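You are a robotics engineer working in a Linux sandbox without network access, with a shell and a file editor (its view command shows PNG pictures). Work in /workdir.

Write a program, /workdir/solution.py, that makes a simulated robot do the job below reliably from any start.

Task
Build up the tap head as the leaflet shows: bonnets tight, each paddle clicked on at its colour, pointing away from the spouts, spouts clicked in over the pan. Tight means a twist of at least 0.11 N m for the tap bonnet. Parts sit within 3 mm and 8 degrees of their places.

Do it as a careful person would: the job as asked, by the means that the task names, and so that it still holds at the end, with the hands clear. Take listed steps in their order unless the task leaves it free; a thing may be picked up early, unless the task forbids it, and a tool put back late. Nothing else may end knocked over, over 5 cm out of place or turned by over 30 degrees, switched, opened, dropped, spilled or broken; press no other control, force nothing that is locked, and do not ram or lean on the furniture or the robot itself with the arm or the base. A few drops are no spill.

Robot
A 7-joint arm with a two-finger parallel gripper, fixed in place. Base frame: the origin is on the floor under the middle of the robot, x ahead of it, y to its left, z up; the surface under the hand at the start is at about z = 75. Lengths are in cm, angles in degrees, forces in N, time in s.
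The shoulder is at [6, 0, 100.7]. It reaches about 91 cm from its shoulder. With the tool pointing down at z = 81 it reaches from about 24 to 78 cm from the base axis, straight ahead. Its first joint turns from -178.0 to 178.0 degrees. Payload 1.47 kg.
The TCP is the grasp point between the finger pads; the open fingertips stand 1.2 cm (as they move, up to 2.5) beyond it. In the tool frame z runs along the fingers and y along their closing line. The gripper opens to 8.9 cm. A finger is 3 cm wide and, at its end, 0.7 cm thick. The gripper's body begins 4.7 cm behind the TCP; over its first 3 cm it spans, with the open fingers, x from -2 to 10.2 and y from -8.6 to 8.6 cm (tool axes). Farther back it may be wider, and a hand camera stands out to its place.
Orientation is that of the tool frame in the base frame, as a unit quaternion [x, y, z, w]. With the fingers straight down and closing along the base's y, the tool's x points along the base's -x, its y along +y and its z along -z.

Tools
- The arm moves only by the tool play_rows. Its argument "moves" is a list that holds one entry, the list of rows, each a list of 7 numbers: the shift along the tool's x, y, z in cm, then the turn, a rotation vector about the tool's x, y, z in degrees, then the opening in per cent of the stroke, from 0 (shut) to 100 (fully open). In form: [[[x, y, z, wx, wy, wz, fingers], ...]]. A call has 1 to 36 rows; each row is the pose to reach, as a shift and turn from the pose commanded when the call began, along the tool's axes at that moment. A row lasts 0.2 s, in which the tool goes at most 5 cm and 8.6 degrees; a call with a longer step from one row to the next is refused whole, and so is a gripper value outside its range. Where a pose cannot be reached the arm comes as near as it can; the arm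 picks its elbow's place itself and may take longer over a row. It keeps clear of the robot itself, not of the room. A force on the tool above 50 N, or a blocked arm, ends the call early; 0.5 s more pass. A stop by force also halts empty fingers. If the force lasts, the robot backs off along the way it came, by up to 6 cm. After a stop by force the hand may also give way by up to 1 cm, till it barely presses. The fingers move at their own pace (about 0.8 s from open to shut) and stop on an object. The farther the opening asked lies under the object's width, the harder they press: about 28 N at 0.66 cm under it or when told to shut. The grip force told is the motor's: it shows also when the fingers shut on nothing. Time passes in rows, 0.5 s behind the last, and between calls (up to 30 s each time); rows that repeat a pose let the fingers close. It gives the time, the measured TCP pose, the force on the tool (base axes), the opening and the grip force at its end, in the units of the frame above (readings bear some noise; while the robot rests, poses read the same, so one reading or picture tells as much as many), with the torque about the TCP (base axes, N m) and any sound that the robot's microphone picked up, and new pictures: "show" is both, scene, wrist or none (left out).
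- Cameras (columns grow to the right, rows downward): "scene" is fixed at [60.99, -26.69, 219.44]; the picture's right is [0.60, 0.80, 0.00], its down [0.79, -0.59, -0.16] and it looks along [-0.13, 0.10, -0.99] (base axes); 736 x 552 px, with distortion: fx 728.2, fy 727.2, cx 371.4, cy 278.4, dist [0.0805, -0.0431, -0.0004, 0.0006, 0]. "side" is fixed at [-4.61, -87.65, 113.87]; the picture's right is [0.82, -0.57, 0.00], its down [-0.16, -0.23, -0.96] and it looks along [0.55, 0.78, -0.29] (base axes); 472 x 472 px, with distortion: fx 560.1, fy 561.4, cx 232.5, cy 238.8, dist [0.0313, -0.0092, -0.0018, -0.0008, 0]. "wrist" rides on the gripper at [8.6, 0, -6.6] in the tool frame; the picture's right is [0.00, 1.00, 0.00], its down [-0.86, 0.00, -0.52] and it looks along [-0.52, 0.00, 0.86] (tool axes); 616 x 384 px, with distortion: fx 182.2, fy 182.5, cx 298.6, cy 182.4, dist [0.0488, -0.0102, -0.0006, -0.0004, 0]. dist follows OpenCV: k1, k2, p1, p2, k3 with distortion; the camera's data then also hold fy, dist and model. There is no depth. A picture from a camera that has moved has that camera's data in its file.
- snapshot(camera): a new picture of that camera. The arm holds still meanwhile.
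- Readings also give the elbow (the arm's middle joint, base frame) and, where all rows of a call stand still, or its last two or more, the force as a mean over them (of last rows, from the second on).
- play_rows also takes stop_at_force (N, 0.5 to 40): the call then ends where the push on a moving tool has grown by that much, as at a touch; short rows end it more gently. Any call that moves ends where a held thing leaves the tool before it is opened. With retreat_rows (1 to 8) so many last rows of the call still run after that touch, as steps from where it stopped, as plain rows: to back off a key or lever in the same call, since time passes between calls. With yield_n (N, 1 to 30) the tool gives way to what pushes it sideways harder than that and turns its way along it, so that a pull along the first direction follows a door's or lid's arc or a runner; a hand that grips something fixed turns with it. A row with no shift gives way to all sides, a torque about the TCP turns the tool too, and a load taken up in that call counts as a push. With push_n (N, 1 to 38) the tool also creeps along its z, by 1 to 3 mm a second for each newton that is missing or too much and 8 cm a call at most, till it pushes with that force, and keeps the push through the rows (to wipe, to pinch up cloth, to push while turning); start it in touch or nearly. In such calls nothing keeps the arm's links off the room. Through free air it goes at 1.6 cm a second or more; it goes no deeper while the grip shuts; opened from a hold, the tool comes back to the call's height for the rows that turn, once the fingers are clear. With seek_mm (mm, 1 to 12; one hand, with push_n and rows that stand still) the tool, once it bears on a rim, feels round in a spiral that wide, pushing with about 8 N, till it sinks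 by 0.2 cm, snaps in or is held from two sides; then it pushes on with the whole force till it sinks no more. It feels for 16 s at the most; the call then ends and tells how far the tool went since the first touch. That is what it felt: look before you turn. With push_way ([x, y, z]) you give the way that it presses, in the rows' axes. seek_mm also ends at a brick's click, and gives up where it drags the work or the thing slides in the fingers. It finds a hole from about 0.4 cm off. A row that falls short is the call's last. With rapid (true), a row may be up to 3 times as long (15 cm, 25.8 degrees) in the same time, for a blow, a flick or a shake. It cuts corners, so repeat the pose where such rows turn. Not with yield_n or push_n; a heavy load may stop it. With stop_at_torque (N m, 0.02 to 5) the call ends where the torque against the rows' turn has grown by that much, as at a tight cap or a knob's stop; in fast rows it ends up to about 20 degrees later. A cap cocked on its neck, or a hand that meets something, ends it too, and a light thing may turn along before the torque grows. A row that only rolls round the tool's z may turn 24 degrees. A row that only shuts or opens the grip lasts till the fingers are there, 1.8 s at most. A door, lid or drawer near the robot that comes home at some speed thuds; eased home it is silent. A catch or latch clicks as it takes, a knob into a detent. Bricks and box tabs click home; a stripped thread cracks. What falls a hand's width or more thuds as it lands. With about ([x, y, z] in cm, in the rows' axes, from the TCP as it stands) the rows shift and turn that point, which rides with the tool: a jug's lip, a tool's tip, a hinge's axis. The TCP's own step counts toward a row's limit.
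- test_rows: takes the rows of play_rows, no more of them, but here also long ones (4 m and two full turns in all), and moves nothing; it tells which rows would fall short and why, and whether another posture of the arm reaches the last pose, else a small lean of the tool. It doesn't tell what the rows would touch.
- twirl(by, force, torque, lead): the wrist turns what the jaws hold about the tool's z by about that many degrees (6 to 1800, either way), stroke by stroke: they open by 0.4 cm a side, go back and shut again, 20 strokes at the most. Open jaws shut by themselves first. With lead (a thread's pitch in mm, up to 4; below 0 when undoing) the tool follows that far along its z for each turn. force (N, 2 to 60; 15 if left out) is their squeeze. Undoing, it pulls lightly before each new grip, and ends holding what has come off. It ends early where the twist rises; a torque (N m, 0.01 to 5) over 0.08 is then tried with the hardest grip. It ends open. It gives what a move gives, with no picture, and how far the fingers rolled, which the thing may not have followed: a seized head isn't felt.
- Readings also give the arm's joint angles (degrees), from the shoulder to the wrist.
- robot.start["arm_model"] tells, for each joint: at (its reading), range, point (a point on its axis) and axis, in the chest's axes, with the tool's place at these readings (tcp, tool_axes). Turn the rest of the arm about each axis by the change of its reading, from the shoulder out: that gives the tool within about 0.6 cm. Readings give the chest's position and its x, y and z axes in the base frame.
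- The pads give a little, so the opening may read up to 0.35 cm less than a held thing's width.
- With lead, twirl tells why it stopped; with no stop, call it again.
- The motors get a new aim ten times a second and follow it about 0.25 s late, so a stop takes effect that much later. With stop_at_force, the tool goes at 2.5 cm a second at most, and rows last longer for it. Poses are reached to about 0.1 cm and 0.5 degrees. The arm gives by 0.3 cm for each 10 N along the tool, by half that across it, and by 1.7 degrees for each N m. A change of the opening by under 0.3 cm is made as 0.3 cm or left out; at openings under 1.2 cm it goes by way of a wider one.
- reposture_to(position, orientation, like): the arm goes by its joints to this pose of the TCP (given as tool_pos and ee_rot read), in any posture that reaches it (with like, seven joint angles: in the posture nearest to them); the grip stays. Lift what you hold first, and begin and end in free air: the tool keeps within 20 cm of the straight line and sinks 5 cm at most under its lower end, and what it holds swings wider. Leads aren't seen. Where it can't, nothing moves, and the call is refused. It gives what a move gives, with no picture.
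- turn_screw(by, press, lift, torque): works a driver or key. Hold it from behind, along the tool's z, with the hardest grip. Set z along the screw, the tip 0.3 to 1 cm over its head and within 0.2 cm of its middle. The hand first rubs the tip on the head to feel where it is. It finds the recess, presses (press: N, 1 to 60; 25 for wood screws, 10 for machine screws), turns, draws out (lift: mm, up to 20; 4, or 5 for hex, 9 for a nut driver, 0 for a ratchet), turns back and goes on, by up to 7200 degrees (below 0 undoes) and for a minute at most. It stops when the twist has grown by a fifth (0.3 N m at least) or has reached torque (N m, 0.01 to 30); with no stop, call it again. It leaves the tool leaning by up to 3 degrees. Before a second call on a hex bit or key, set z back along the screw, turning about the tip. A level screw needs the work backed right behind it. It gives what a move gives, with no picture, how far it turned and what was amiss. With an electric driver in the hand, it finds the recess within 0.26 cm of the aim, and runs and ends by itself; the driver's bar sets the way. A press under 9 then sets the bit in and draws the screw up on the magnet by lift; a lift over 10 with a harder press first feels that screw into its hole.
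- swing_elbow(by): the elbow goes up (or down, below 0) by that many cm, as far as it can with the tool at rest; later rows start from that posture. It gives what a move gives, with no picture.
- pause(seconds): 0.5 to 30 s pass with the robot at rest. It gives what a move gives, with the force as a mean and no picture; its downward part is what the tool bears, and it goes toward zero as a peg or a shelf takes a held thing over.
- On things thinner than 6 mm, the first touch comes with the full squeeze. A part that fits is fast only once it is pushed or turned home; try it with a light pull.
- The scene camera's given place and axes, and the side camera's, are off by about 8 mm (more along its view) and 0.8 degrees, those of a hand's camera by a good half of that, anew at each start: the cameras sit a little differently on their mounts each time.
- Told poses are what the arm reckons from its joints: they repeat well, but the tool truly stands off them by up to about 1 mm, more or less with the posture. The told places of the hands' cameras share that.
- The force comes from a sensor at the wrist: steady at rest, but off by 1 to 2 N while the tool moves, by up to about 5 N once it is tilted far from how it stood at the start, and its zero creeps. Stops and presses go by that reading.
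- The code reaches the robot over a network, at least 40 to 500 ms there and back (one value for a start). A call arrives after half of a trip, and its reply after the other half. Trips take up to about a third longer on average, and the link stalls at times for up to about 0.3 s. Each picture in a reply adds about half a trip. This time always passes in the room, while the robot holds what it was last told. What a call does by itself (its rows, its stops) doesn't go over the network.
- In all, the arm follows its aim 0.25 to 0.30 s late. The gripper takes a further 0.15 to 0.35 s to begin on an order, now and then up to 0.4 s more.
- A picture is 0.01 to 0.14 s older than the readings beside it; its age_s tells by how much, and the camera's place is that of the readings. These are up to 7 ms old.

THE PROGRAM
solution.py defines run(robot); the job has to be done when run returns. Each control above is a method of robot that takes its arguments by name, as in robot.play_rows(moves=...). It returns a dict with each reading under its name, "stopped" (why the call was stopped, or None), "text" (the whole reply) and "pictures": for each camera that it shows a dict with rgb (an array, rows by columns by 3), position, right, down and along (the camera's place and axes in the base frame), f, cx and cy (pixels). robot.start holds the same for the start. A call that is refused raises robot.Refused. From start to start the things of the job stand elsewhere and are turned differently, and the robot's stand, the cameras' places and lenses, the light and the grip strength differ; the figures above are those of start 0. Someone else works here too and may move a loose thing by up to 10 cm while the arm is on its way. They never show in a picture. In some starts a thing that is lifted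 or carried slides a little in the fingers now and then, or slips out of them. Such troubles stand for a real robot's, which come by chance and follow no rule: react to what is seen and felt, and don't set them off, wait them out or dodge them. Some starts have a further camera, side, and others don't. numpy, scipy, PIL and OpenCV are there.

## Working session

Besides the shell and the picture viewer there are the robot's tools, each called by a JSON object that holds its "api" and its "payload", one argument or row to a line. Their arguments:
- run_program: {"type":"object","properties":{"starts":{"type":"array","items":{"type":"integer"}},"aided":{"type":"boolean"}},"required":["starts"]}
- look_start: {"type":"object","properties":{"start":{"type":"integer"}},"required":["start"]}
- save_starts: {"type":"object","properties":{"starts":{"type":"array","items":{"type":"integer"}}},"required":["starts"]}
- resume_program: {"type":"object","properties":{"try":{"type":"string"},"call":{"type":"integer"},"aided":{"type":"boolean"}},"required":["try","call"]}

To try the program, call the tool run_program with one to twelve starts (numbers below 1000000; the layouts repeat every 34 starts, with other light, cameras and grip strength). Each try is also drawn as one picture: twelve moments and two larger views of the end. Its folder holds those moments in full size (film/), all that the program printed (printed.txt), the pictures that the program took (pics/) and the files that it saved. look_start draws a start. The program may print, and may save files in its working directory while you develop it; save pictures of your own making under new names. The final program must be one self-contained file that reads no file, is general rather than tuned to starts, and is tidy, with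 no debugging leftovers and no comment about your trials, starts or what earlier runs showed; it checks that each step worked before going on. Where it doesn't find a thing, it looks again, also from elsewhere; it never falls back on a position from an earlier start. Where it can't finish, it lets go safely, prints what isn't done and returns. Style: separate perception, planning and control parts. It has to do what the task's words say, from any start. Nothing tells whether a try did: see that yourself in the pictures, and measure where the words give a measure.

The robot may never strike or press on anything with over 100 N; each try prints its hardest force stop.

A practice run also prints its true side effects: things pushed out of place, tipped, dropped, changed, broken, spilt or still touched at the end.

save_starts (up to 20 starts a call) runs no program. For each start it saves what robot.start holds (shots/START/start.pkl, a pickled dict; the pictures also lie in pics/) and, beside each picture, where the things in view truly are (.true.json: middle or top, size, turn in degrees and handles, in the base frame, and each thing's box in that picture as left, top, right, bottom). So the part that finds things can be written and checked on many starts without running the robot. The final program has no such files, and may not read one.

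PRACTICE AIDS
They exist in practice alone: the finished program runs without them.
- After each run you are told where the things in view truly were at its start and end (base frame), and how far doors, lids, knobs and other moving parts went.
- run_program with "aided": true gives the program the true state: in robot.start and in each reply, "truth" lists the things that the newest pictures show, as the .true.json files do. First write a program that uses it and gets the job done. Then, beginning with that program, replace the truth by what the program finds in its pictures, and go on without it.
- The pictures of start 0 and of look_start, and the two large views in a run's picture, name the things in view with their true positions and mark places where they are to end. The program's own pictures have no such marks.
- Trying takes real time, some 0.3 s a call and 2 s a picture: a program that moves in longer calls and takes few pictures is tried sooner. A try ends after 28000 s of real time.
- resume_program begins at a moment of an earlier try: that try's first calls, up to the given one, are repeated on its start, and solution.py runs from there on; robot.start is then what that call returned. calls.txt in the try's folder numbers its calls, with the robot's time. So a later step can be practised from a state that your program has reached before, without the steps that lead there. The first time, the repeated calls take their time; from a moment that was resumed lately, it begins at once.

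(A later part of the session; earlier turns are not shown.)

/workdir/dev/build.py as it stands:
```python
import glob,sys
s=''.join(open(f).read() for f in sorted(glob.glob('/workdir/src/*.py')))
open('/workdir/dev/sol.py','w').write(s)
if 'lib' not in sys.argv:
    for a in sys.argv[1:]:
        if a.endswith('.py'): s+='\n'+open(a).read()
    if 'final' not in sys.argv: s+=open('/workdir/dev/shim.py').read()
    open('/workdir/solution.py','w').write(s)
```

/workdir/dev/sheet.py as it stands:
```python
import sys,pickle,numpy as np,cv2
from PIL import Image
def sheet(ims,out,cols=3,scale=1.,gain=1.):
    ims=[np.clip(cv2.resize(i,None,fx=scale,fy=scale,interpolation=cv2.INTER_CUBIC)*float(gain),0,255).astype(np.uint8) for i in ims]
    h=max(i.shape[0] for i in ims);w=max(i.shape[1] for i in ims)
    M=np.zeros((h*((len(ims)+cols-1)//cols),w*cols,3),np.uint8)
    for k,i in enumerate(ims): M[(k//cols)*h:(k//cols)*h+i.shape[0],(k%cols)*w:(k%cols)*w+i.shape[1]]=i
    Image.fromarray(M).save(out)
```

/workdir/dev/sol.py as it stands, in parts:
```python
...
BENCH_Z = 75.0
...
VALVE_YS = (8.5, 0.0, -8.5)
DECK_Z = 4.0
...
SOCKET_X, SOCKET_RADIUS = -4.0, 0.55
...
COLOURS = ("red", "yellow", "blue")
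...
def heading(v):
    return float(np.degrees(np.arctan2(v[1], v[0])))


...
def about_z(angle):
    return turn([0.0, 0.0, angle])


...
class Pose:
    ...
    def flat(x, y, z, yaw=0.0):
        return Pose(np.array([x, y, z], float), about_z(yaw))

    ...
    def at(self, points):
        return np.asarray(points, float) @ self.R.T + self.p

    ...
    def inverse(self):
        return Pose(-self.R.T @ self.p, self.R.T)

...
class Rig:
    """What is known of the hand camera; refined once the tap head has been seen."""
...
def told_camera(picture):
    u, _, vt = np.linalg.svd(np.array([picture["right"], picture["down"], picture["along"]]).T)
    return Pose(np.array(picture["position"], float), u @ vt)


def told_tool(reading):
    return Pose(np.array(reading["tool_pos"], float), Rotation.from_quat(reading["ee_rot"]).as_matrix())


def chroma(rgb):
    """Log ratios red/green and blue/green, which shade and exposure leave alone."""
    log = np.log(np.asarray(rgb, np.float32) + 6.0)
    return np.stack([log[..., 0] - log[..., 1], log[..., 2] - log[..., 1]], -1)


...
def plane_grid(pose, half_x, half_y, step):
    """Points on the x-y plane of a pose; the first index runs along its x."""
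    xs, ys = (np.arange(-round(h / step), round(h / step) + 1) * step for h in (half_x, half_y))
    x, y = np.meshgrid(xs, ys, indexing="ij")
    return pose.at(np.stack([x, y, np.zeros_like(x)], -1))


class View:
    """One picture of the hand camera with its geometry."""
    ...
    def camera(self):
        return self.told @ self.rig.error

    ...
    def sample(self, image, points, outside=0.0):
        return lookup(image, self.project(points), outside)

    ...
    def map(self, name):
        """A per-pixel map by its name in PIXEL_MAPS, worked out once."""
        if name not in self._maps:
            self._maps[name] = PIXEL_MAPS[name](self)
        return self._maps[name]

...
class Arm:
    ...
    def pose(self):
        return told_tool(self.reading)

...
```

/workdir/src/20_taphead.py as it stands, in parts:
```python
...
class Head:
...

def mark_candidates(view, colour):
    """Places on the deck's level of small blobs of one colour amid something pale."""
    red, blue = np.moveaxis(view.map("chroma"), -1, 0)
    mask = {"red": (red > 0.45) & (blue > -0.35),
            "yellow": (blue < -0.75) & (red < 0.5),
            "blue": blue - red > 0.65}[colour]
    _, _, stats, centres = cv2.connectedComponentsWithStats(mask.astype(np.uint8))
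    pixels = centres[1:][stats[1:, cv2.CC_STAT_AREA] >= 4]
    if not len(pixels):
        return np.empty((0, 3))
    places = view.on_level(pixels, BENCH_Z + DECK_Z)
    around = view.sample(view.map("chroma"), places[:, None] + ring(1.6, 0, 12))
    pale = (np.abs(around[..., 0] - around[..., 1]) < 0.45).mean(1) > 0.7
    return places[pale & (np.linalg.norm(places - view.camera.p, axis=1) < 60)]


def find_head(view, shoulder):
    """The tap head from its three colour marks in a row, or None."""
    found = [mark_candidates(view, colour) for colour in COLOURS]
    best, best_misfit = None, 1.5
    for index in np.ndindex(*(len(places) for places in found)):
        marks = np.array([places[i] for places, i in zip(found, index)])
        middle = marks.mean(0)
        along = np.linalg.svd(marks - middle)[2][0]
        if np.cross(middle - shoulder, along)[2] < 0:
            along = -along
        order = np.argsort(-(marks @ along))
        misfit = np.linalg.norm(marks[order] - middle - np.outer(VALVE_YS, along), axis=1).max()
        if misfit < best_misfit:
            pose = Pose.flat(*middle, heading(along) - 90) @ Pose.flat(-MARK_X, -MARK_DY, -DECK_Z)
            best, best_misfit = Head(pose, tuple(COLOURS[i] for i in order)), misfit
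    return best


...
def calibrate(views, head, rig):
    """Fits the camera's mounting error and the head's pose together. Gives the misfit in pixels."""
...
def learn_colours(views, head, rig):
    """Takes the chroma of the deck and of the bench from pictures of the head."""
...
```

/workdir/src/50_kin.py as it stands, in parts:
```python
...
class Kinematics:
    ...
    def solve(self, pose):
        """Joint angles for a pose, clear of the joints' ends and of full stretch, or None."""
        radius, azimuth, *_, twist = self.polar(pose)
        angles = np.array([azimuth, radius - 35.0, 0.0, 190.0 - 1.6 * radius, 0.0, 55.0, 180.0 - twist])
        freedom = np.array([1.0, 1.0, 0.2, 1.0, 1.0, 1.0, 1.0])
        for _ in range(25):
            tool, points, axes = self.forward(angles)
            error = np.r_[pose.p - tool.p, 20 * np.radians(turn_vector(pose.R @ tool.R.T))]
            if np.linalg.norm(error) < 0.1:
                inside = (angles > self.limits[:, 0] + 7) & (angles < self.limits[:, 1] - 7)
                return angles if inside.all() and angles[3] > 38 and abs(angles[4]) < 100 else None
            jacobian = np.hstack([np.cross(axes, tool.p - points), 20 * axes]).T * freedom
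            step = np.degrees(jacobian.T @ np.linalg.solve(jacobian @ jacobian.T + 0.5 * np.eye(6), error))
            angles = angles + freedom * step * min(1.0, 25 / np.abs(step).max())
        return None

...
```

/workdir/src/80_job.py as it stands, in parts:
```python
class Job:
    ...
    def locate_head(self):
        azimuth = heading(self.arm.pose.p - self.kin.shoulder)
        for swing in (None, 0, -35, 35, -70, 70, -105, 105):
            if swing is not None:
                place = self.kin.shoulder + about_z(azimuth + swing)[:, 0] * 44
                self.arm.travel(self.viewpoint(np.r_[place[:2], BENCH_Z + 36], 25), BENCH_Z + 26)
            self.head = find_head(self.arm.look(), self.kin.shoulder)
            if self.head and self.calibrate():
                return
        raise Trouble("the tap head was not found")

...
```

```bash
cd /workdir; cat > /tmp/rad.py <<'E'
import json,glob,numpy as np,pickle,collections
R=collections.defaultdict(list)
for n in range(34):
    s=pickle.load(open(f'shots/{n}/start.pkl','rb'))
    sh=np.array(s['chest position'])+np.array(s['arm_model']['point'][0])@np.array(s['chest axes'])
    seen={}
    for f in glob.glob(f'shots/{n}/pics/*.true.json'):
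        for t in json.load(open(f))['things']:
            seen[(t['name'],tuple(t['centre']))]=t
    for (nm,c),t in seen.items():
        R[nm.split()[-1]].append((round(float(np.hypot(c[0]-sh[0],c[1]-sh[1]))),n))
    if n<34: print(n,np.round(sh,1),end='; ')
print()
for k,v in R.items():
    v=sorted(v); print(k,len(v),v[:5],v[-8:])
E
python /tmp/rad.py
```

```text
0 [  6.   -0.  100.7]; 1 [  6.    0.  100.7]; 2 [  6.    0.  100.7]; 3 [  6.    0.  100.7]; 4 [  6.   -0.  100.7]; 5 [  6.   -0.  100.7]; 6 [  6.    0.  100.7]; 7 [  6.    0.  100.7]; 8 [  6.   -0.  100.7]; 9 [  6.   -0.  100.7]; 10 [  6.    0.  100.7]; 11 [  6.    0.  100.7]; 12 [  6.    0.  100.7]; 13 [  6.    0.  100.7]; 14 [  6.    0.  100.7]; 15 [  6.   -0.  100.7]; 16 [  6.    0.  100.7]; 17 [  6.    0.  100.7]; 18 [  6.    0.  100.7]; 19 [  6.   -0.  100.7]; 20 [  6.   -0.  100.7]; 21 [  6.    0.  100.7]; 22 [  6.    0.  100.7]; 23 [  6.    0.  100.7]; 24 [  6.    0.  100.7]; 25 [  6.    0.  100.7]; 26 [  6.    0.  100.7]; 27 [  6.    0.  100.7]; 28 [  6.   -0.  100.7]; 29 [  6.    0.  100.7]; 30 [  6.   -0.  100.7]; 31 [  6.    0.  100.7]; 32 [  6.    0.  100.7]; 33 [  6.    0.  100.7]; 
pan 34 [(27, 0), (29, 7), (29, 22), (29, 23), (29, 33)] [(40, 30), (42, 10), (43, 5), (43, 24), (44, 28), (44, 32), (45, 13), (47, 20)]
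grille 34 [(20, 31), (23, 1), (23, 10), (24, 21), (25, 11)] [(37, 25), (37, 32), (38, 17), (39, 5), (41, 0), (42, 16), (43, 13), (46, 30)]
plunger 102 [(26, 19), (28, 23), (30, 14), (34, 23), (35, 29)] [(72, 24), (73, 11), (73, 32), (74, 28), (79, 21), (80, 17), (81, 28), (83, 32)]
spring 102 [(23, 18), (28, 1), (28, 9), (32, 31), (33, 9)] [(72, 5), (72, 10), (72, 16), (72, 20), (75, 18), (77, 8), (80, 2), (84, 32)]
bonnet 102 [(37, 7), (41, 23), (42, 14), (43, 33), (45, 9)] [(74, 2), (76, 3), (76, 27), (77, 32), (79, 20), (80, 5), (80, 28), (83, 25)]
paddle 102 [(33, 1), (35, 10), (36, 4), (36, 29), (37, 2)] [(72, 26), (73, 23), (74, 24), (74, 30), (75, 13), (77, 8), (78, 5), (81, 17)]
spout 68 [(30, 16), (32, 31), (36, 11), (36, 16), (37, 21)] [(58, 8), (58, 17), (58, 25), (58, 26), (58, 30), (59, 6), (61, 13), (63, 17)]
```

```bash
cd /workdir; python - <<'E'
import re
p='src/50_kin.py'; s=open(p).read()
s=s.replace("""                inside = (angles > self.limits[:, 0] + 7) & (angles < self.limits[:, 1] - 7)
""","""                inside = (angles > self.limits[:, 0] + margin) & (angles < self.limits[:, 1] - margin)
""").replace("""        freedom = np.array([1.0, 1.0, 0.2, 1.0, 1.0, 1.0, 1.0])
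""","""        freedom = np.array([1.0, 1.0, 0.2, 1.0, 1.0, 1.0, 1.0])
        margin = np.array([7.0, 7.0, 7.0, 1.0, 7.0, 7.0, 7.0])
""")
open(p,'w').write(s)
E
python dev/build.py
```

```text
(no output)
```

{"api": "run_program", "payload": {
  "starts": [1,5,10,16],
  "aided": true
}}

```text
start 1: the program ran to its end; ended at 64 s after 38 calls; force stops 0; side effects: none; picture: runs/014_start1/film.png
truly, at the start (base frame, cm): drip pan middle [28.2, 27.1, 76.0], turned -101.0 degrees; drip grille middle [28.5, 0.9, 76.6], turned 89.0 degrees; tap plunger middle [48.2, 41.3, 77.3], turned -121.0 degrees; tap spring middle [59.9, 8.9, 75.7], turned 3.0 degrees; tap plunger middle [55.6, 19.5, 77.3], turned -8.0 degrees; tap spring middle [33.9, 3.8, 75.7], turned 89.0 degrees; tap plunger middle [57.1, 47.7, 77.3], turned -93.0 degrees; tap spring middle [42.4, 41.7, 75.7], turned 154.0 degrees; tap bonnet middle [25.2, 45.7, 75.9], turned 42.0 degrees; red tap paddle middle [35.8, -13.5, 76.0], turned -73.0 degrees; spout middle [48.5, -12.7, 79.3], turned 22.0 degrees; tap bonnet middle [46.1, 53.2, 75.9], turned -16.0 degrees; yellow tap paddle middle [37.2, -23.5, 76.0], turned -62.0 degrees; spout middle [54.0, -10.4, 79.3], turned 22.0 degrees; tap bonnet middle [58.1, 25.9, 75.9], turned -141.0 degrees; blue tap paddle middle [45.8, -23.7, 76.0], turned 134.0 degrees
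truly, at the end (base frame, cm): drip pan middle [28.2, 27.1, 76.0], turned -101.0 degrees; drip grille middle [28.5, 0.9, 76.6], turned 89.0 degrees; tap plunger middle [48.2, 41.3, 77.3], turned -121.0 degrees; tap spring middle [59.9, 8.9, 75.7], turned 3.0 degrees; tap plunger middle [55.6, 19.5, 77.3], turned -8.0 degrees; tap spring middle [33.9, 3.8, 75.7], turned 89.0 degrees; tap plunger middle [57.1, 47.7, 77.3], turned -93.0 degrees; tap spring middle [42.4, 41.7, 75.7], turned 154.0 degrees; tap bonnet middle [25.2, 45.7, 75.9], turned 42.0 degrees; red tap paddle middle [35.8, -13.5, 76.0], turned -73.0 degrees; spout middle [48.5, -12.7, 79.3], turned 22.0 degrees; tap bonnet middle [46.1, 53.2, 75.9], turned -16.0 degrees; yellow tap paddle middle [37.2, -23.5, 76.0], turned -62.0 degrees; spout middle [54.0, -10.4, 79.3], turned 22.0 degrees; tap bonnet middle [58.1, 25.9, 75.9], turned -141.0 degrees; blue tap paddle middle [45.8, -23.7, 76.0], turned 134.0 degrees
real 22 cpu 1 | [18] calib 0.17342578486341154 [ 0.053 -0.085 -0.121] [-0.39 -0.09 -0.16] [50.53 11.01 74.9 ] 0.3 8

start 5: the program crashed; ended at 37 s after 16 calls; force stops 0; side effects: none; picture: runs/014_start5/film.png
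truly, at the start (base frame, cm): drip pan middle [20.6, 40.0, 76.0], turned 131.0 degrees; drip grille middle [41.8, 14.3, 76.6], turned -50.0 degrees; tap plunger middle [32.3, 67.5, 77.3], turned -46.0 degrees; tap spring middle [14.9, 66.1, 75.7], turned -57.0 degrees; tap plunger middle [20.6, 69.0, 77.3], turned 144.0 degrees; tap spring middle [45.9, 60.4, 75.7], turned -175.0 degrees; tap plunger middle [46.7, 55.6, 77.3], turned 28.0 degrees; tap spring middle [57.4, 49.2, 75.7], turned 44.0 degrees; tap bonnet middle [12.4, 56.3, 75.9], turned 103.0 degrees; red tap paddle middle [66.1, 23.2, 76.0], turned 164.0 degrees; spout middle [52.8, 18.4, 79.3], turned 62.0 degrees; tap bonnet middle [21.5, 63.5, 75.9], turned 129.0 degrees; yellow tap paddle middle [72.7, 17.7, 76.0], turned -87.0 degrees; spout middle [55.6, 23.7, 79.3], turned 62.0 degrees; tap bonnet middle [14.4, 79.5, 75.9], turned 60.0 degrees; blue tap paddle middle [70.6, 43.1, 76.0], turned 162.0 degrees
truly, at the end (base frame, cm): drip pan middle [20.6, 40.0, 76.0], turned 131.0 degrees; drip grille middle [41.8, 14.3, 76.6], turned -50.0 degrees; tap plunger middle [32.3, 67.5, 77.3], turned -46.0 degrees; tap spring middle [14.9, 66.1, 75.7], turned -57.0 degrees; tap plunger middle [20.6, 69.0, 77.3], turned 144.0 degrees; tap spring middle [45.9, 60.4, 75.7], turned -175.0 degrees; tap plunger middle [46.7, 55.6, 77.3], turned 28.0 degrees; tap spring middle [57.4, 49.2, 75.7], turned 44.0 degrees; tap bonnet middle [12.4, 56.3, 75.9], turned 103.0 degrees; red tap paddle middle [66.1, 23.2, 76.0], turned 164.0 degrees; spout middle [52.8, 18.4, 79.3], turned 62.0 degrees; tap bonnet middle [21.5, 63.5, 75.9], turned 129.0 degrees; yellow tap paddle middle [72.7, 17.7, 76.0],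 turned -87.0 degrees; spout middle [55.6, 23.7, 79.3], turned 62.0 degrees; tap bonnet middle [14.4, 79.5, 75.9], turned 60.0 degrees; blue tap paddle middle [70.6, 43.1, 76.0], turned 162.0 degrees
real 12 cpu 1 | 
Traceback (most recent call last):
  File "solution.py", line 647, in run
    _run(rec)
    ~~~~^^^^^
  File "solution.py", line 617, in run
    job.locate_head()
    ~~~~~~~~~~~~~~~^^
  File "solution.py", line 577, in locate_head
    self.arm.travel(self.viewpoint(np.r_[place[:2], BENCH_Z + 36], 25), BENCH_Z + 26)
    ~~~~~~~~~~~~~~~^^^^^^^^^^^^^^^^^^^^^^^^^^^^^^^^^^^^^^^^^^^^^^^^^^^^^^^^^^^^^^^^^^
  File "solution.py", line 551, in travel
    self.follow(path)
    ~~~~~~~~~~~^^^^^^
  File "solution.py", line 535, in follow
    raise Trouble("the arm fell short of a pose")
<run_path>.Trouble: the arm fell short of a pose

start 10: the program ran to its end; ended at 53 s after 38 calls; force stops 0; side effects: none; picture: runs/014_start10/film.png
truly, at the start (base frame, cm): drip pan middle [33.1, 31.8, 76.0], turned -91.0 degrees; drip grille middle [29.3, -2.0, 76.6], turned -92.0 degrees; tap plunger middle [63.2, 18.4, 77.3], turned 60.0 degrees; tap spring middle [43.8, 21.4, 76.3], turned 94.0 degrees; tap plunger middle [55.5, 48.4, 77.3], turned -69.0 degrees; tap spring middle [62.5, 5.5, 75.7], turned 8.0 degrees; tap plunger middle [65.2, 32.4, 77.3], turned -118.0 degrees; tap spring middle [71.1, 31.3, 75.7], turned 159.0 degrees; tap bonnet middle [31.1, 47.6, 75.9], turned 22.0 degrees; red tap paddle middle [33.1, -22.7, 76.0], turned -106.0 degrees; spout middle [44.6, -12.3, 79.3], turned -23.0 degrees; tap bonnet middle [44.9, 46.5, 75.9], turned -134.0 degrees; yellow tap paddle middle [40.6, -24.3, 76.0], turned -180.0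 degrees; spout middle [50.1, -14.7, 79.3], turned -23.0 degrees; tap bonnet middle [64.1, 44.8, 75.9], turned -117.0 degrees; blue tap paddle middle [58.5, -29.3, 76.0], turned 101.0 degrees
truly, at the end (base frame, cm): drip pan middle [33.1, 31.8, 76.0], turned -91.0 degrees; drip grille middle [29.3, -2.0, 76.6], turned -92.0 degrees; tap plunger middle [63.2, 18.4, 77.3], turned 60.0 degrees; tap spring middle [43.8, 21.4, 76.3], turned 94.0 degrees; tap plunger middle [55.5, 48.4, 77.3], turned -69.0 degrees; tap spring middle [62.5, 5.5, 75.7], turned 8.0 degrees; tap plunger middle [65.2, 32.4, 77.3], turned -118.0 degrees; tap spring middle [71.1, 31.3, 75.7], turned 159.0 degrees; tap bonnet middle [31.1, 47.6, 75.9], turned 22.0 degrees; red tap paddle middle [33.1, -22.7, 76.0], turned -106.0 degrees; spout middle [44.6, -12.3, 79.3], turned -23.0 degrees; tap bonnet middle [44.9, 46.5, 75.9], turned -134.0 degrees; yellow tap paddle middle [40.6, -24.3, 76.0], turned -180.0 degrees; spout middle [50.1, -14.7, 79.3], turned -23.0 degrees; tap bonnet middle [64.1, 44.8, 75.9], turned -117.0 degrees; blue tap paddle middle [58.5, -29.3, 76.0], turned 101.0 degrees
real 20 cpu 1 | [18] calib 0.18295196282858228 [ 0.353 -0.361  0.789] [-0.73 -0.44  0.45] [55.47 11.02 75.04] 0.2 8

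start 16: the program crashed; ended at 49 s after 20 calls; force stops 0; side effects: none; picture: runs/014_start16/film.png
truly, at the start (base frame, cm): drip pan middle [29.7, 22.9, 76.0], turned -92.0 degrees; drip grille middle [43.3, -19.0, 76.6], turned 177.0 degrees; tap plunger middle [37.8, 29.0, 77.3], turned 144.0 degrees; tap spring middle [63.4, 44.0, 75.7], turned -61.0 degrees; tap plunger middle [60.7, 13.3, 77.3], turned 54.0 degrees; tap spring middle [51.5, 39.1, 76.7], turned 42.0 degrees; tap plunger middle [63.1, 36.5, 77.3], turned -106.0 degrees; tap spring middle [63.5, 25.4, 75.7], turned 175.0 degrees; tap bonnet middle [33.5, 54.4, 75.9], turned -12.0 degrees; red tap paddle middle [35.5, -30.0, 76.0], turned 20.0 degrees; spout middle [35.7, -4.7, 79.3], turned -16.0 degrees; tap bonnet middle [51.1, 57.6, 75.9], turned -128.0 degrees; yellow tap paddle middle [51.0, -26.0, 76.0], turned -118.0 degrees; spout middle [41.5, -6.3, 79.3], turned -16.0 degrees; tap bonnet middle [46.4, 52.0, 75.9], turned 172.0 degrees; blue tap paddle middle [73.1, -21.6, 76.0], turned 122.0 degrees
truly, at the end (base frame, cm): drip pan middle [29.7, 22.9, 76.0], turned -92.0 degrees; drip grille middle [43.3, -19.0, 76.6], turned 177.0 degrees; tap plunger middle [37.8, 29.0, 77.3], turned 144.0 degrees; tap spring middle [63.4, 44.0, 75.7], turned -61.0 degrees; tap plunger middle [60.7, 13.3, 77.3], turned 54.0 degrees; tap spring middle [51.5, 39.1, 76.7], turned 42.0 degrees; tap plunger middle [63.1, 36.5, 77.3], turned -106.0 degrees; tap spring middle [63.5, 25.4, 75.7], turned 175.0 degrees; tap bonnet middle [33.5, 54.4, 75.9], turned -12.0 degrees; red tap paddle middle [35.5, -30.0, 76.0], turned 20.0 degrees; spout middle [35.7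, -4.7, 79.3], turned -16.0 degrees; tap bonnet middle [51.1, 57.6, 75.9], turned -128.0 degrees; yellow tap paddle middle [51.0, -26.0, 76.0], turned -118.0 degrees; spout middle [41.5, -6.3, 79.3], turned -16.0 degrees; tap bonnet middle [46.4, 52.0, 75.9], turned 172.0 degrees; blue tap paddle middle [73.1, -21.6, 76.0], turned 122.0 degrees
real 16 cpu 1 | 
Traceback (most recent call last):
  File "solution.py", line 647, in run
    _run(rec)
    ~~~~^^^^^
  File "solution.py", line 617, in run
    job.locate_head()
    ~~~~~~~~~~~~~~~^^
  File "solution.py", line 577, in locate_head
    self.arm.travel(self.viewpoint(np.r_[place[:2], BENCH_Z + 36], 25), BENCH_Z + 26)
    ~~~~~~~~~~~~~~~^^^^^^^^^^^^^^^^^^^^^^^^^^^^^^^^^^^^^^^^^^^^^^^^^^^^^^^^^^^^^^^^^^
  File "solution.py", line 551, in travel
    self.follow(path)
    ~~~~~~~~~~~^^^^^^
  File "solution.py", line 535, in follow
    raise Trouble("the arm fell short of a pose")
<run_path>.Trouble: the arm fell short of a pose
```

```bash
cd /workdir; ls runs | tail -4; for d in $(ls -d runs/* | tail -4); do cat $d/out.txt; tail -1 $d/calls.txt | cut -c1-200; done
```

```text
014_start1
014_start10
014_start16
014_start5
[18] calib 0.17342578486341154 [ 0.053 -0.085 -0.121] [-0.39 -0.09 -0.16] [50.53 11.01 74.9 ] 0.3 8
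38 63.9 s snapshot
[18] calib 0.18295196282858228 [ 0.353 -0.361  0.789] [-0.73 -0.44  0.45] [55.47 11.02 75.04] 0.2 8
38 53.0 s snapshot
20 49.3 s play_rows
16 36.9 s play_rows
```

```bash
cd /workdir; cat > dev/rl.py <<'E'
"""helpers to load run logs"""
import sys,pickle,glob; sys.path.insert(0,'/workdir/dev')
import numpy as np,cv2
import sol
from sol import *
from sheet import sheet
def path(run):
    return sorted(glob.glob(f'/workdir/runs/*{run}'))[-1]
def load(run):
    return pickle.load(open(path(run)+'/log.pkl','rb'))
def pic(r,c='wrist'):
    p=dict(r['pictures'][c]); p['rgb']=cv2.imdecode(p['rgb'],1); return p
def views(log,rig=None):
    s=log[0][2]
    rig=rig or Rig(told_tool(s).inverse()@told_camera(s['pictures']['wrist']))
    out=[];op=s['opening']
    for i,(n,kw,r,w) in enumerate(log):
        op=r.get('opening',op)
        if 'wrist' in r['pictures']:
            v=View(pic(r),op,rig); v.i=i; v.where=w; v.truth=r.get('truth'); out.append(v)
    return out,rig
E
cat > /tmp/a.py <<'E'
from rl import *
ims=[]
for run in ('014_start5','014_start16'):
    log=load(run); vs,rig=views(log)
    ims+=[v.rgb for v in vs[1:4]]
    print([ (round(v.rgb.mean())) for v in vs])
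sheet(ims,'v/a.png',3,0.8,1.3)
E
export PYTHONPATH=/workdir/dev; python /tmp/a.py
```

```text
Traceback (most recent call last):
  File "/tmp/a.py", line 1, in <module>
    from rl import *
  File "/workdir/dev/rl.py", line 3, in <module>
    import numpy as np,cv2
ModuleNotFoundError: No module named 'cv2'
```

View /workdir/v/a.png

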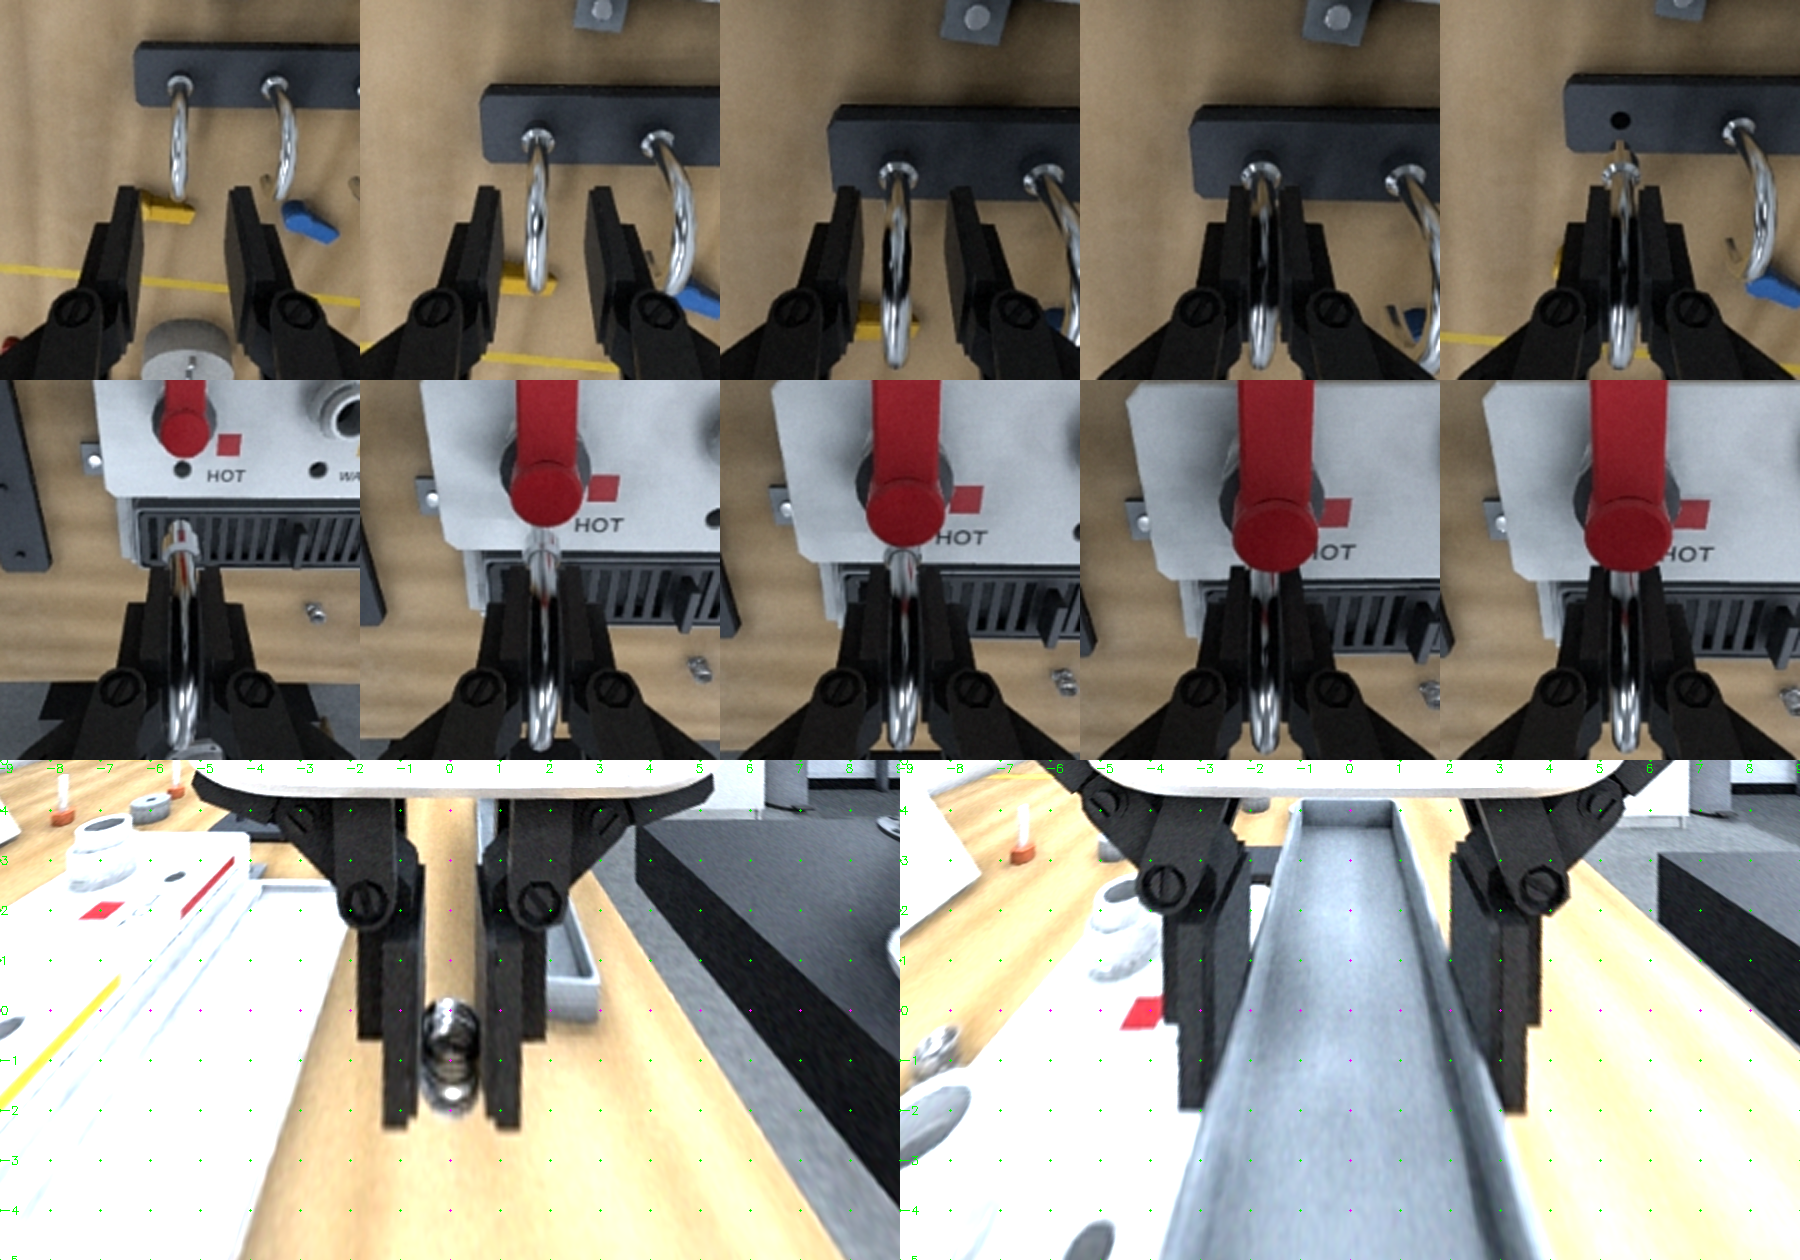

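```bash
cd /workdir; echo $PYTHONPATH; cat > dev/py <<'E'
#!/bin/bash
cd /workdir; PYTHONPATH=$PYTHONPATH:/workdir/dev exec python "$@"
E
chmod +x dev/py; dev/py /tmp/a.py
```

```text
[67, 73, 64, 86, 79, 84, 59, 78, 87]
[89, 79, 70, 81, 61, 81, 79, 57, 70, 78, 60]
```

View /workdir/v/a.png

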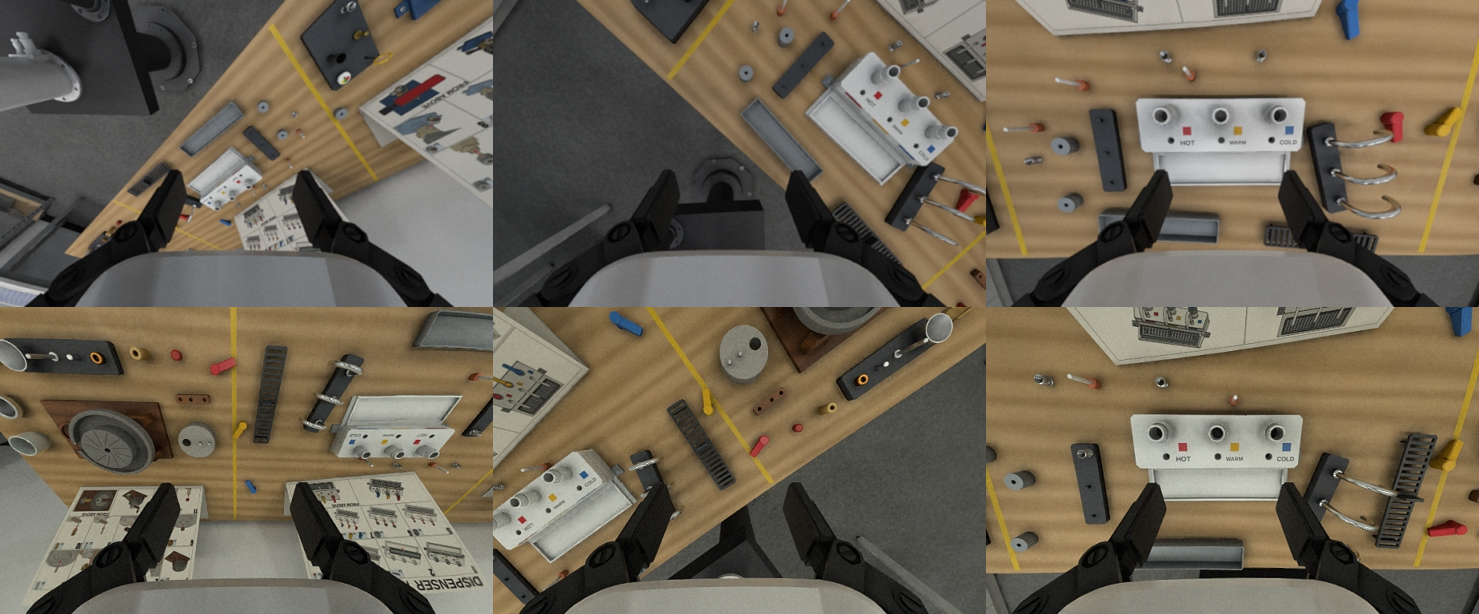

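```bash
cd /workdir; python - <<'E'
p='src/20_taphead.py'; s=open(p).read()
a=s.index('def mark_candidates'); b=s.index('def find_head')
s=s[:a]+'''def mark_candidates(view):
    """For each colour, the places on the deck's level of small blobs amid something pale."""
    points = plane_grid(Pose.flat(*view.camera.p[:2], BENCH_Z + DECK_Z), 48, 48, 0.25)
    rgb = view.sample(view.rgb, points)
    around = chroma(cv2.medianBlur(rgb.astype(np.uint8), 15))
    red, blue = np.moveaxis(chroma(cv2.blur(rgb, (3, 3))) - around, -1, 0)
    pale = (np.abs(around[..., 0] - around[..., 1]) < 0.45) & (view.sample(view.map("open"), points) > 0.99)
    found = []
    for mask in ((red > 0.3) & (blue > -0.3), (blue < -0.35) & (red < 0.35), blue - red > 0.3):
        count, labels, stats, _ = cv2.connectedComponentsWithStats((mask & pale).astype(np.uint8))
        found.append([points[labels == k].mean(0) for k in range(1, count) if 9 < stats[k, cv2.CC_STAT_AREA] < 80])
    return found


'''+s[b:]
s=s.replace("    found = [mark_candidates(view, colour) for colour in COLOURS]\n","    found = mark_candidates(view)\n")
open(p,'w').write(s)
E
python dev/build.py lib; cat > /tmp/a.py <<'E'
from rl import *
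import time
for run in ('014_start5','014_start16','014_start1','014_start10'):
    log=load(run); vs,rig=views(log)
    for v in vs[:12]:
        t=time.time(); h=find_head(v,np.array([6,0,100.7])); print(run,v.i,[len(c) for c in mark_candidates(v)],h and (h.pose.p.round(1),round(h.pose.yaw),h.colours),round(time.time()-t,2))
n=0
for k in range(34):
    s=pickle.load(open(f'shots/{k}/start.pkl','rb'))
    rig=Rig(told_tool(s).inverse()@told_camera(s['pictures']['wrist']))
    h=find_head(View(s['pictures']['wrist'],8.87,rig),np.array([6,0,100.7]))
    print(k,h and (h.pose.p.round(0)[:2].tolist(),round(h.pose.yaw),''.join(c[0] for c in h.colours)),end='; ')
E
dev/py /tmp/a.py
```

```text
014_start5 0 [3, 1, 8] None 0.09
014_start5 1 [3, 1, 9] None 0.08
014_start5 3 [1, 1, 9] (array([44.6, 47.1, 75. ]), 44, ('red', 'yellow', 'blue')) 0.07
014_start5 5 [2, 1, 7] (array([45.8, 47.3, 75. ]), 45, ('red', 'yellow', 'blue')) 0.07
014_start5 7 [1, 1, 8] (array([45.7, 47. , 75. ]), 44, ('red', 'yellow', 'blue')) 0.07
014_start5 9 [2, 1, 7] (array([45.9, 47.3, 75. ]), 45, ('red', 'yellow', 'blue')) 0.08
014_start5 11 [0, 1, 3] None 0.07
014_start5 13 [1, 3, 13] (array([46.3, 46.6, 75. ]), 45, ('red', 'yellow', 'blue')) 0.08
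014_start5 15 [3, 1, 7] (array([45.9, 47.3, 75. ]), 45, ('red', 'yellow', 'blue')) 0.08
014_start16 0 [1, 2, 3] (array([55.2, 14.4, 75. ]), 0, ('red', 'yellow', 'blue')) 0.07
014_start16 1 [1, 2, 5] (array([55.2, 14.4, 75. ]), 0, ('red', 'yellow', 'blue')) 0.07
014_start16 3 [3, 3, 3] (array([56.2, 16.5, 75. ]), 0, ('red', 'yellow', 'blue')) 0.08
014_start16 5 [2, 1, 4] (array([55.7, 16.6, 75. ]), 0, ('red', 'yellow', 'blue')) 0.07
014_start16 7 [1, 2, 4] None 0.07
014_start16 9 [3, 3, 8] (array([55.9, 16.7, 75. ]), 0, ('red', 'yellow', 'blue')) 0.07
014_start16 11 [2, 2, 6] (array([55.7, 16.6, 75. ]), 0, ('red', 'yellow', 'blue')) 0.07
014_start16 13 [6, 3, 5] None 0.07
014_start16 15 [3, 2, 9] (array([55.3, 16.9, 75. ]), 0, ('red', 'yellow', 'blue')) 0.08
014_start16 17 [2, 2, 6] (array([55.7, 16.6, 75. ]), 0, ('red', 'yellow', 'blue')) 0.06
014_start16 19 [4, 0, 5] None 0.07
014_start1 0 [3, 4, 19] (array([50.5, 11. , 75. ]), 0, ('red', 'yellow', 'blue')) 0.08
014_start1 1 [3, 4, 20] (array([50.5, 11. , 75. ]), 0, ('red', 'yellow', 'blue')) 0.08
014_start1 4 [3, 4, 18] (array([50.7, 11.1, 75. ]), 0, ('red', 'yellow', 'blue')) 0.08
014_start1 6 [1, 2, 14] (array([50.5, 10.9, 75. ]), 0, ('red', 'yellow', 'blue')) 0.07
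014_start1 8 [2, 2, 12] (array([50.6, 11. , 75. ]), 0, ('red', 'yellow', 'blue')) 0.07
014_start1 10 [5, 1, 9] (array([50.6, 10.9, 75. ]), 0, ('red', 'yellow', 'blue')) 0.07
014_start1 12 [2, 3, 10] (array([50.6, 11. , 75. ]), 0, ('red', 'yellow', 'blue')) 0.07
014_start1 14 [1, 0, 8] None 0.06
014_start1 16 [2, 2, 11] (array([50.5, 11.1, 75. ]), 0, ('red', 'yellow', 'blue')) 0.07
014_start1 18 [4, 1, 12] (array([50.4, 11.1, 75. ]), 0, ('red', 'yellow', 'blue')) 0.07
014_start1 20 [3, 2, 9] None 0.07
014_start1 22 [4, 3, 14] (array([49.1, 19.3, 75. ]), 10, ('blue', 'red', 'yellow')) 0.07
014_start10 0 [2, 2, 23] (array([55.6, 10.7, 75. ]), 1, ('red', 'yellow', 'blue')) 0.07
014_start10 1 [2, 2, 23] (array([55.6, 10.7, 75. ]), 1, ('red', 'yellow', 'blue')) 0.07
014_start10 4 [3, 1, 11] (array([55.4, 11.2, 75. ]), 1, ('red', 'yellow', 'blue')) 0.06
014_start10 6 [2, 2, 10] (array([55.8, 11.1, 75. ]), 1, ('red', 'yellow', 'blue')) 0.06
014_start10 8 [2, 2, 13] (array([55.7, 11.1, 75. ]), 1, ('red', 'yellow', 'blue')) 0.06
014_start10 10 [1, 1, 11] (array([55.5, 11.2, 75. ]), 0, ('red', 'yellow', 'blue')) 0.06
014_start10 12 [2, 1, 8] (array([55.3, 11.1, 75. ]), 0, ('red', 'yellow', 'blue')) 0.06
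014_start10 14 [2, 0, 9] None 0.06
014_start10 16 [3, 3, 9] (array([55.3, 10.9, 75. ]), 1, ('red', 'yellow', 'blue')) 0.06
014_start10 18 [2, 3, 12] (array([55.5, 10.8, 75. ]), 0, ('red', 'yellow', 'blue')) 0.06
014_start10 20 [1, 2, 6] None 0.06
014_start10 22 [2, 3, 14] (array([53.4, 20.3, 75. ]), 12, ('blue', 'red', 'yellow')) 0.07
0 ([55.0, -4.0], 0, 'ryb'); 1 ([51.0, 11.0], 0, 'ryb'); 2 ([55.0, 11.0], 0, 'ryb'); 3 ([55.0, 6.0], 0, 'ryb'); 4 ([50.0, 6.0], 0, 'ryb'); 5 None; 6 None; 7 ([55.0, -3.0], 0, 'ryb'); 8 ([46.0, 41.0], 44, 'ryb'); 9 ([56.0, 1.0], 0, 'ryb'); 10 ([56.0, 11.0], 1, 'ryb'); 11 ([56.0, 16.0], 0, 'ryb'); 12 ([56.0, 6.0], 0, 'ryb'); 13 ([46.0, 47.0], 45, 'ryb'); 14 ([51.0, -5.0], 0, 'ryb'); 15 ([55.0, 0.0], 0, 'ryb'); 16 ([55.0, 14.0], 0, 'ryb'); 17 ([49.0, 43.0], 45, 'ryb'); 18 ([55.0, 1.0], 0, 'ryb'); 19 None; 20 ([35.0, 51.0], 45, 'ryb'); 21 ([56.0, 11.0], 0, 'ryb'); 22 ([55.0, 0.0], 0, 'ryb'); 23 None; 24 ([42.0, 43.0], 45, 'ryb'); 25 None; 26 None; 27 ([56.0, 6.0], 0, 'ryb'); 28 None; 29 ([56.0, 5.0], 0, 'ryb'); 30 None; 31 ([50.0, 11.0], 1, 'ryb'); 32 None; 33 ([55.0, -3.0], 0, 'ryb'); 
```

```bash
cd /workdir; python - <<'E'
p='src/20_taphead.py'; s=open(p).read()
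s=s.replace("best, best_misfit = None, 1.5","best, best_misfit = None, 0.9")
s=s.replace("""            best, best_misfit = Head(pose, tuple(COLOURS[i] for i in order)), misfit
    return best
""","""            if shows_sockets(view, pose):
                best, best_misfit = Head(pose, tuple(COLOURS[i] for i in order)), misfit
    return best
""")
s=s.replace('''def find_head(''','''def shows_sockets(view, pose):
    """Whether a plain deck with three dark spout sockets lies at a pose."""
    deck = view.sample(view.map("light"), pose.at([[x, y, DECK_Z] for x in (-0.5, 1) for y in (-4.25, 4.25)]))
    holes = [view.sample(view.map("light"), plane_grid(pose @ Pose.flat(SOCKET_X, y, DECK_Z), 0.6, 0.6, 0.2)).min()
             for y in VALVE_YS]
    return deck.min() > 0.6 * deck.max() and max(holes) < 0.7 * np.median(deck)


def find_head(''')
open(p,'w').write(s)
p='src/80_job.py'; s=open(p).read()
s=s.replace("""        azimuth = heading(self.arm.pose.p - self.kin.shoulder)
        for swing in (None, 0, -35, 35, -70, 70, -105, 105):
            if swing is not None:
                place = self.kin.shoulder + about_z(azimuth + swing)[:, 0] * 44
""","""        for azimuth in (None, 0, 40, -40, 80, -80, 20, -20, 60, -60):
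            if azimuth is not None:
                place = self.kin.shoulder + about_z(azimuth)[:, 0] * 50
""")
open(p,'w').write(s)
E
python dev/build.py lib; dev/py /tmp/a.py | awk '{print $1,$2,$6,$7,$8,$9}' | grep -c None; cat > /tmp/b.py <<'E'
from rl import *
def setup(run):
    log=load(run); vs,rig=views(log)
    cal=[v for v in vs if 'calibrate' in v.where][-8:]
    head=find_head(cal[0],np.array([6,0,100.7])); m=calibrate(cal,head,rig); learn_colours(cal,head,rig)
    return log,vs,rig,head
log,vs,rig,head=setup('014_start10')
ims=[]
for v in vs:
    if 'survey' in v.where:
        im=v.rgb.copy(); e=cv2.Canny((v.map('open')*255).astype(np.uint8),50,100); im[e>0]=(0,255,0); ims.append(im)
sheet(ims[:10],'v/a.png',3,0.85,1.3)
print(rig.wood,rig.white)
E
dev/py /tmp/b.py
```

```text
13
[ 0.15077528 -0.27341068] [-0.03775898  0.00871861]
```

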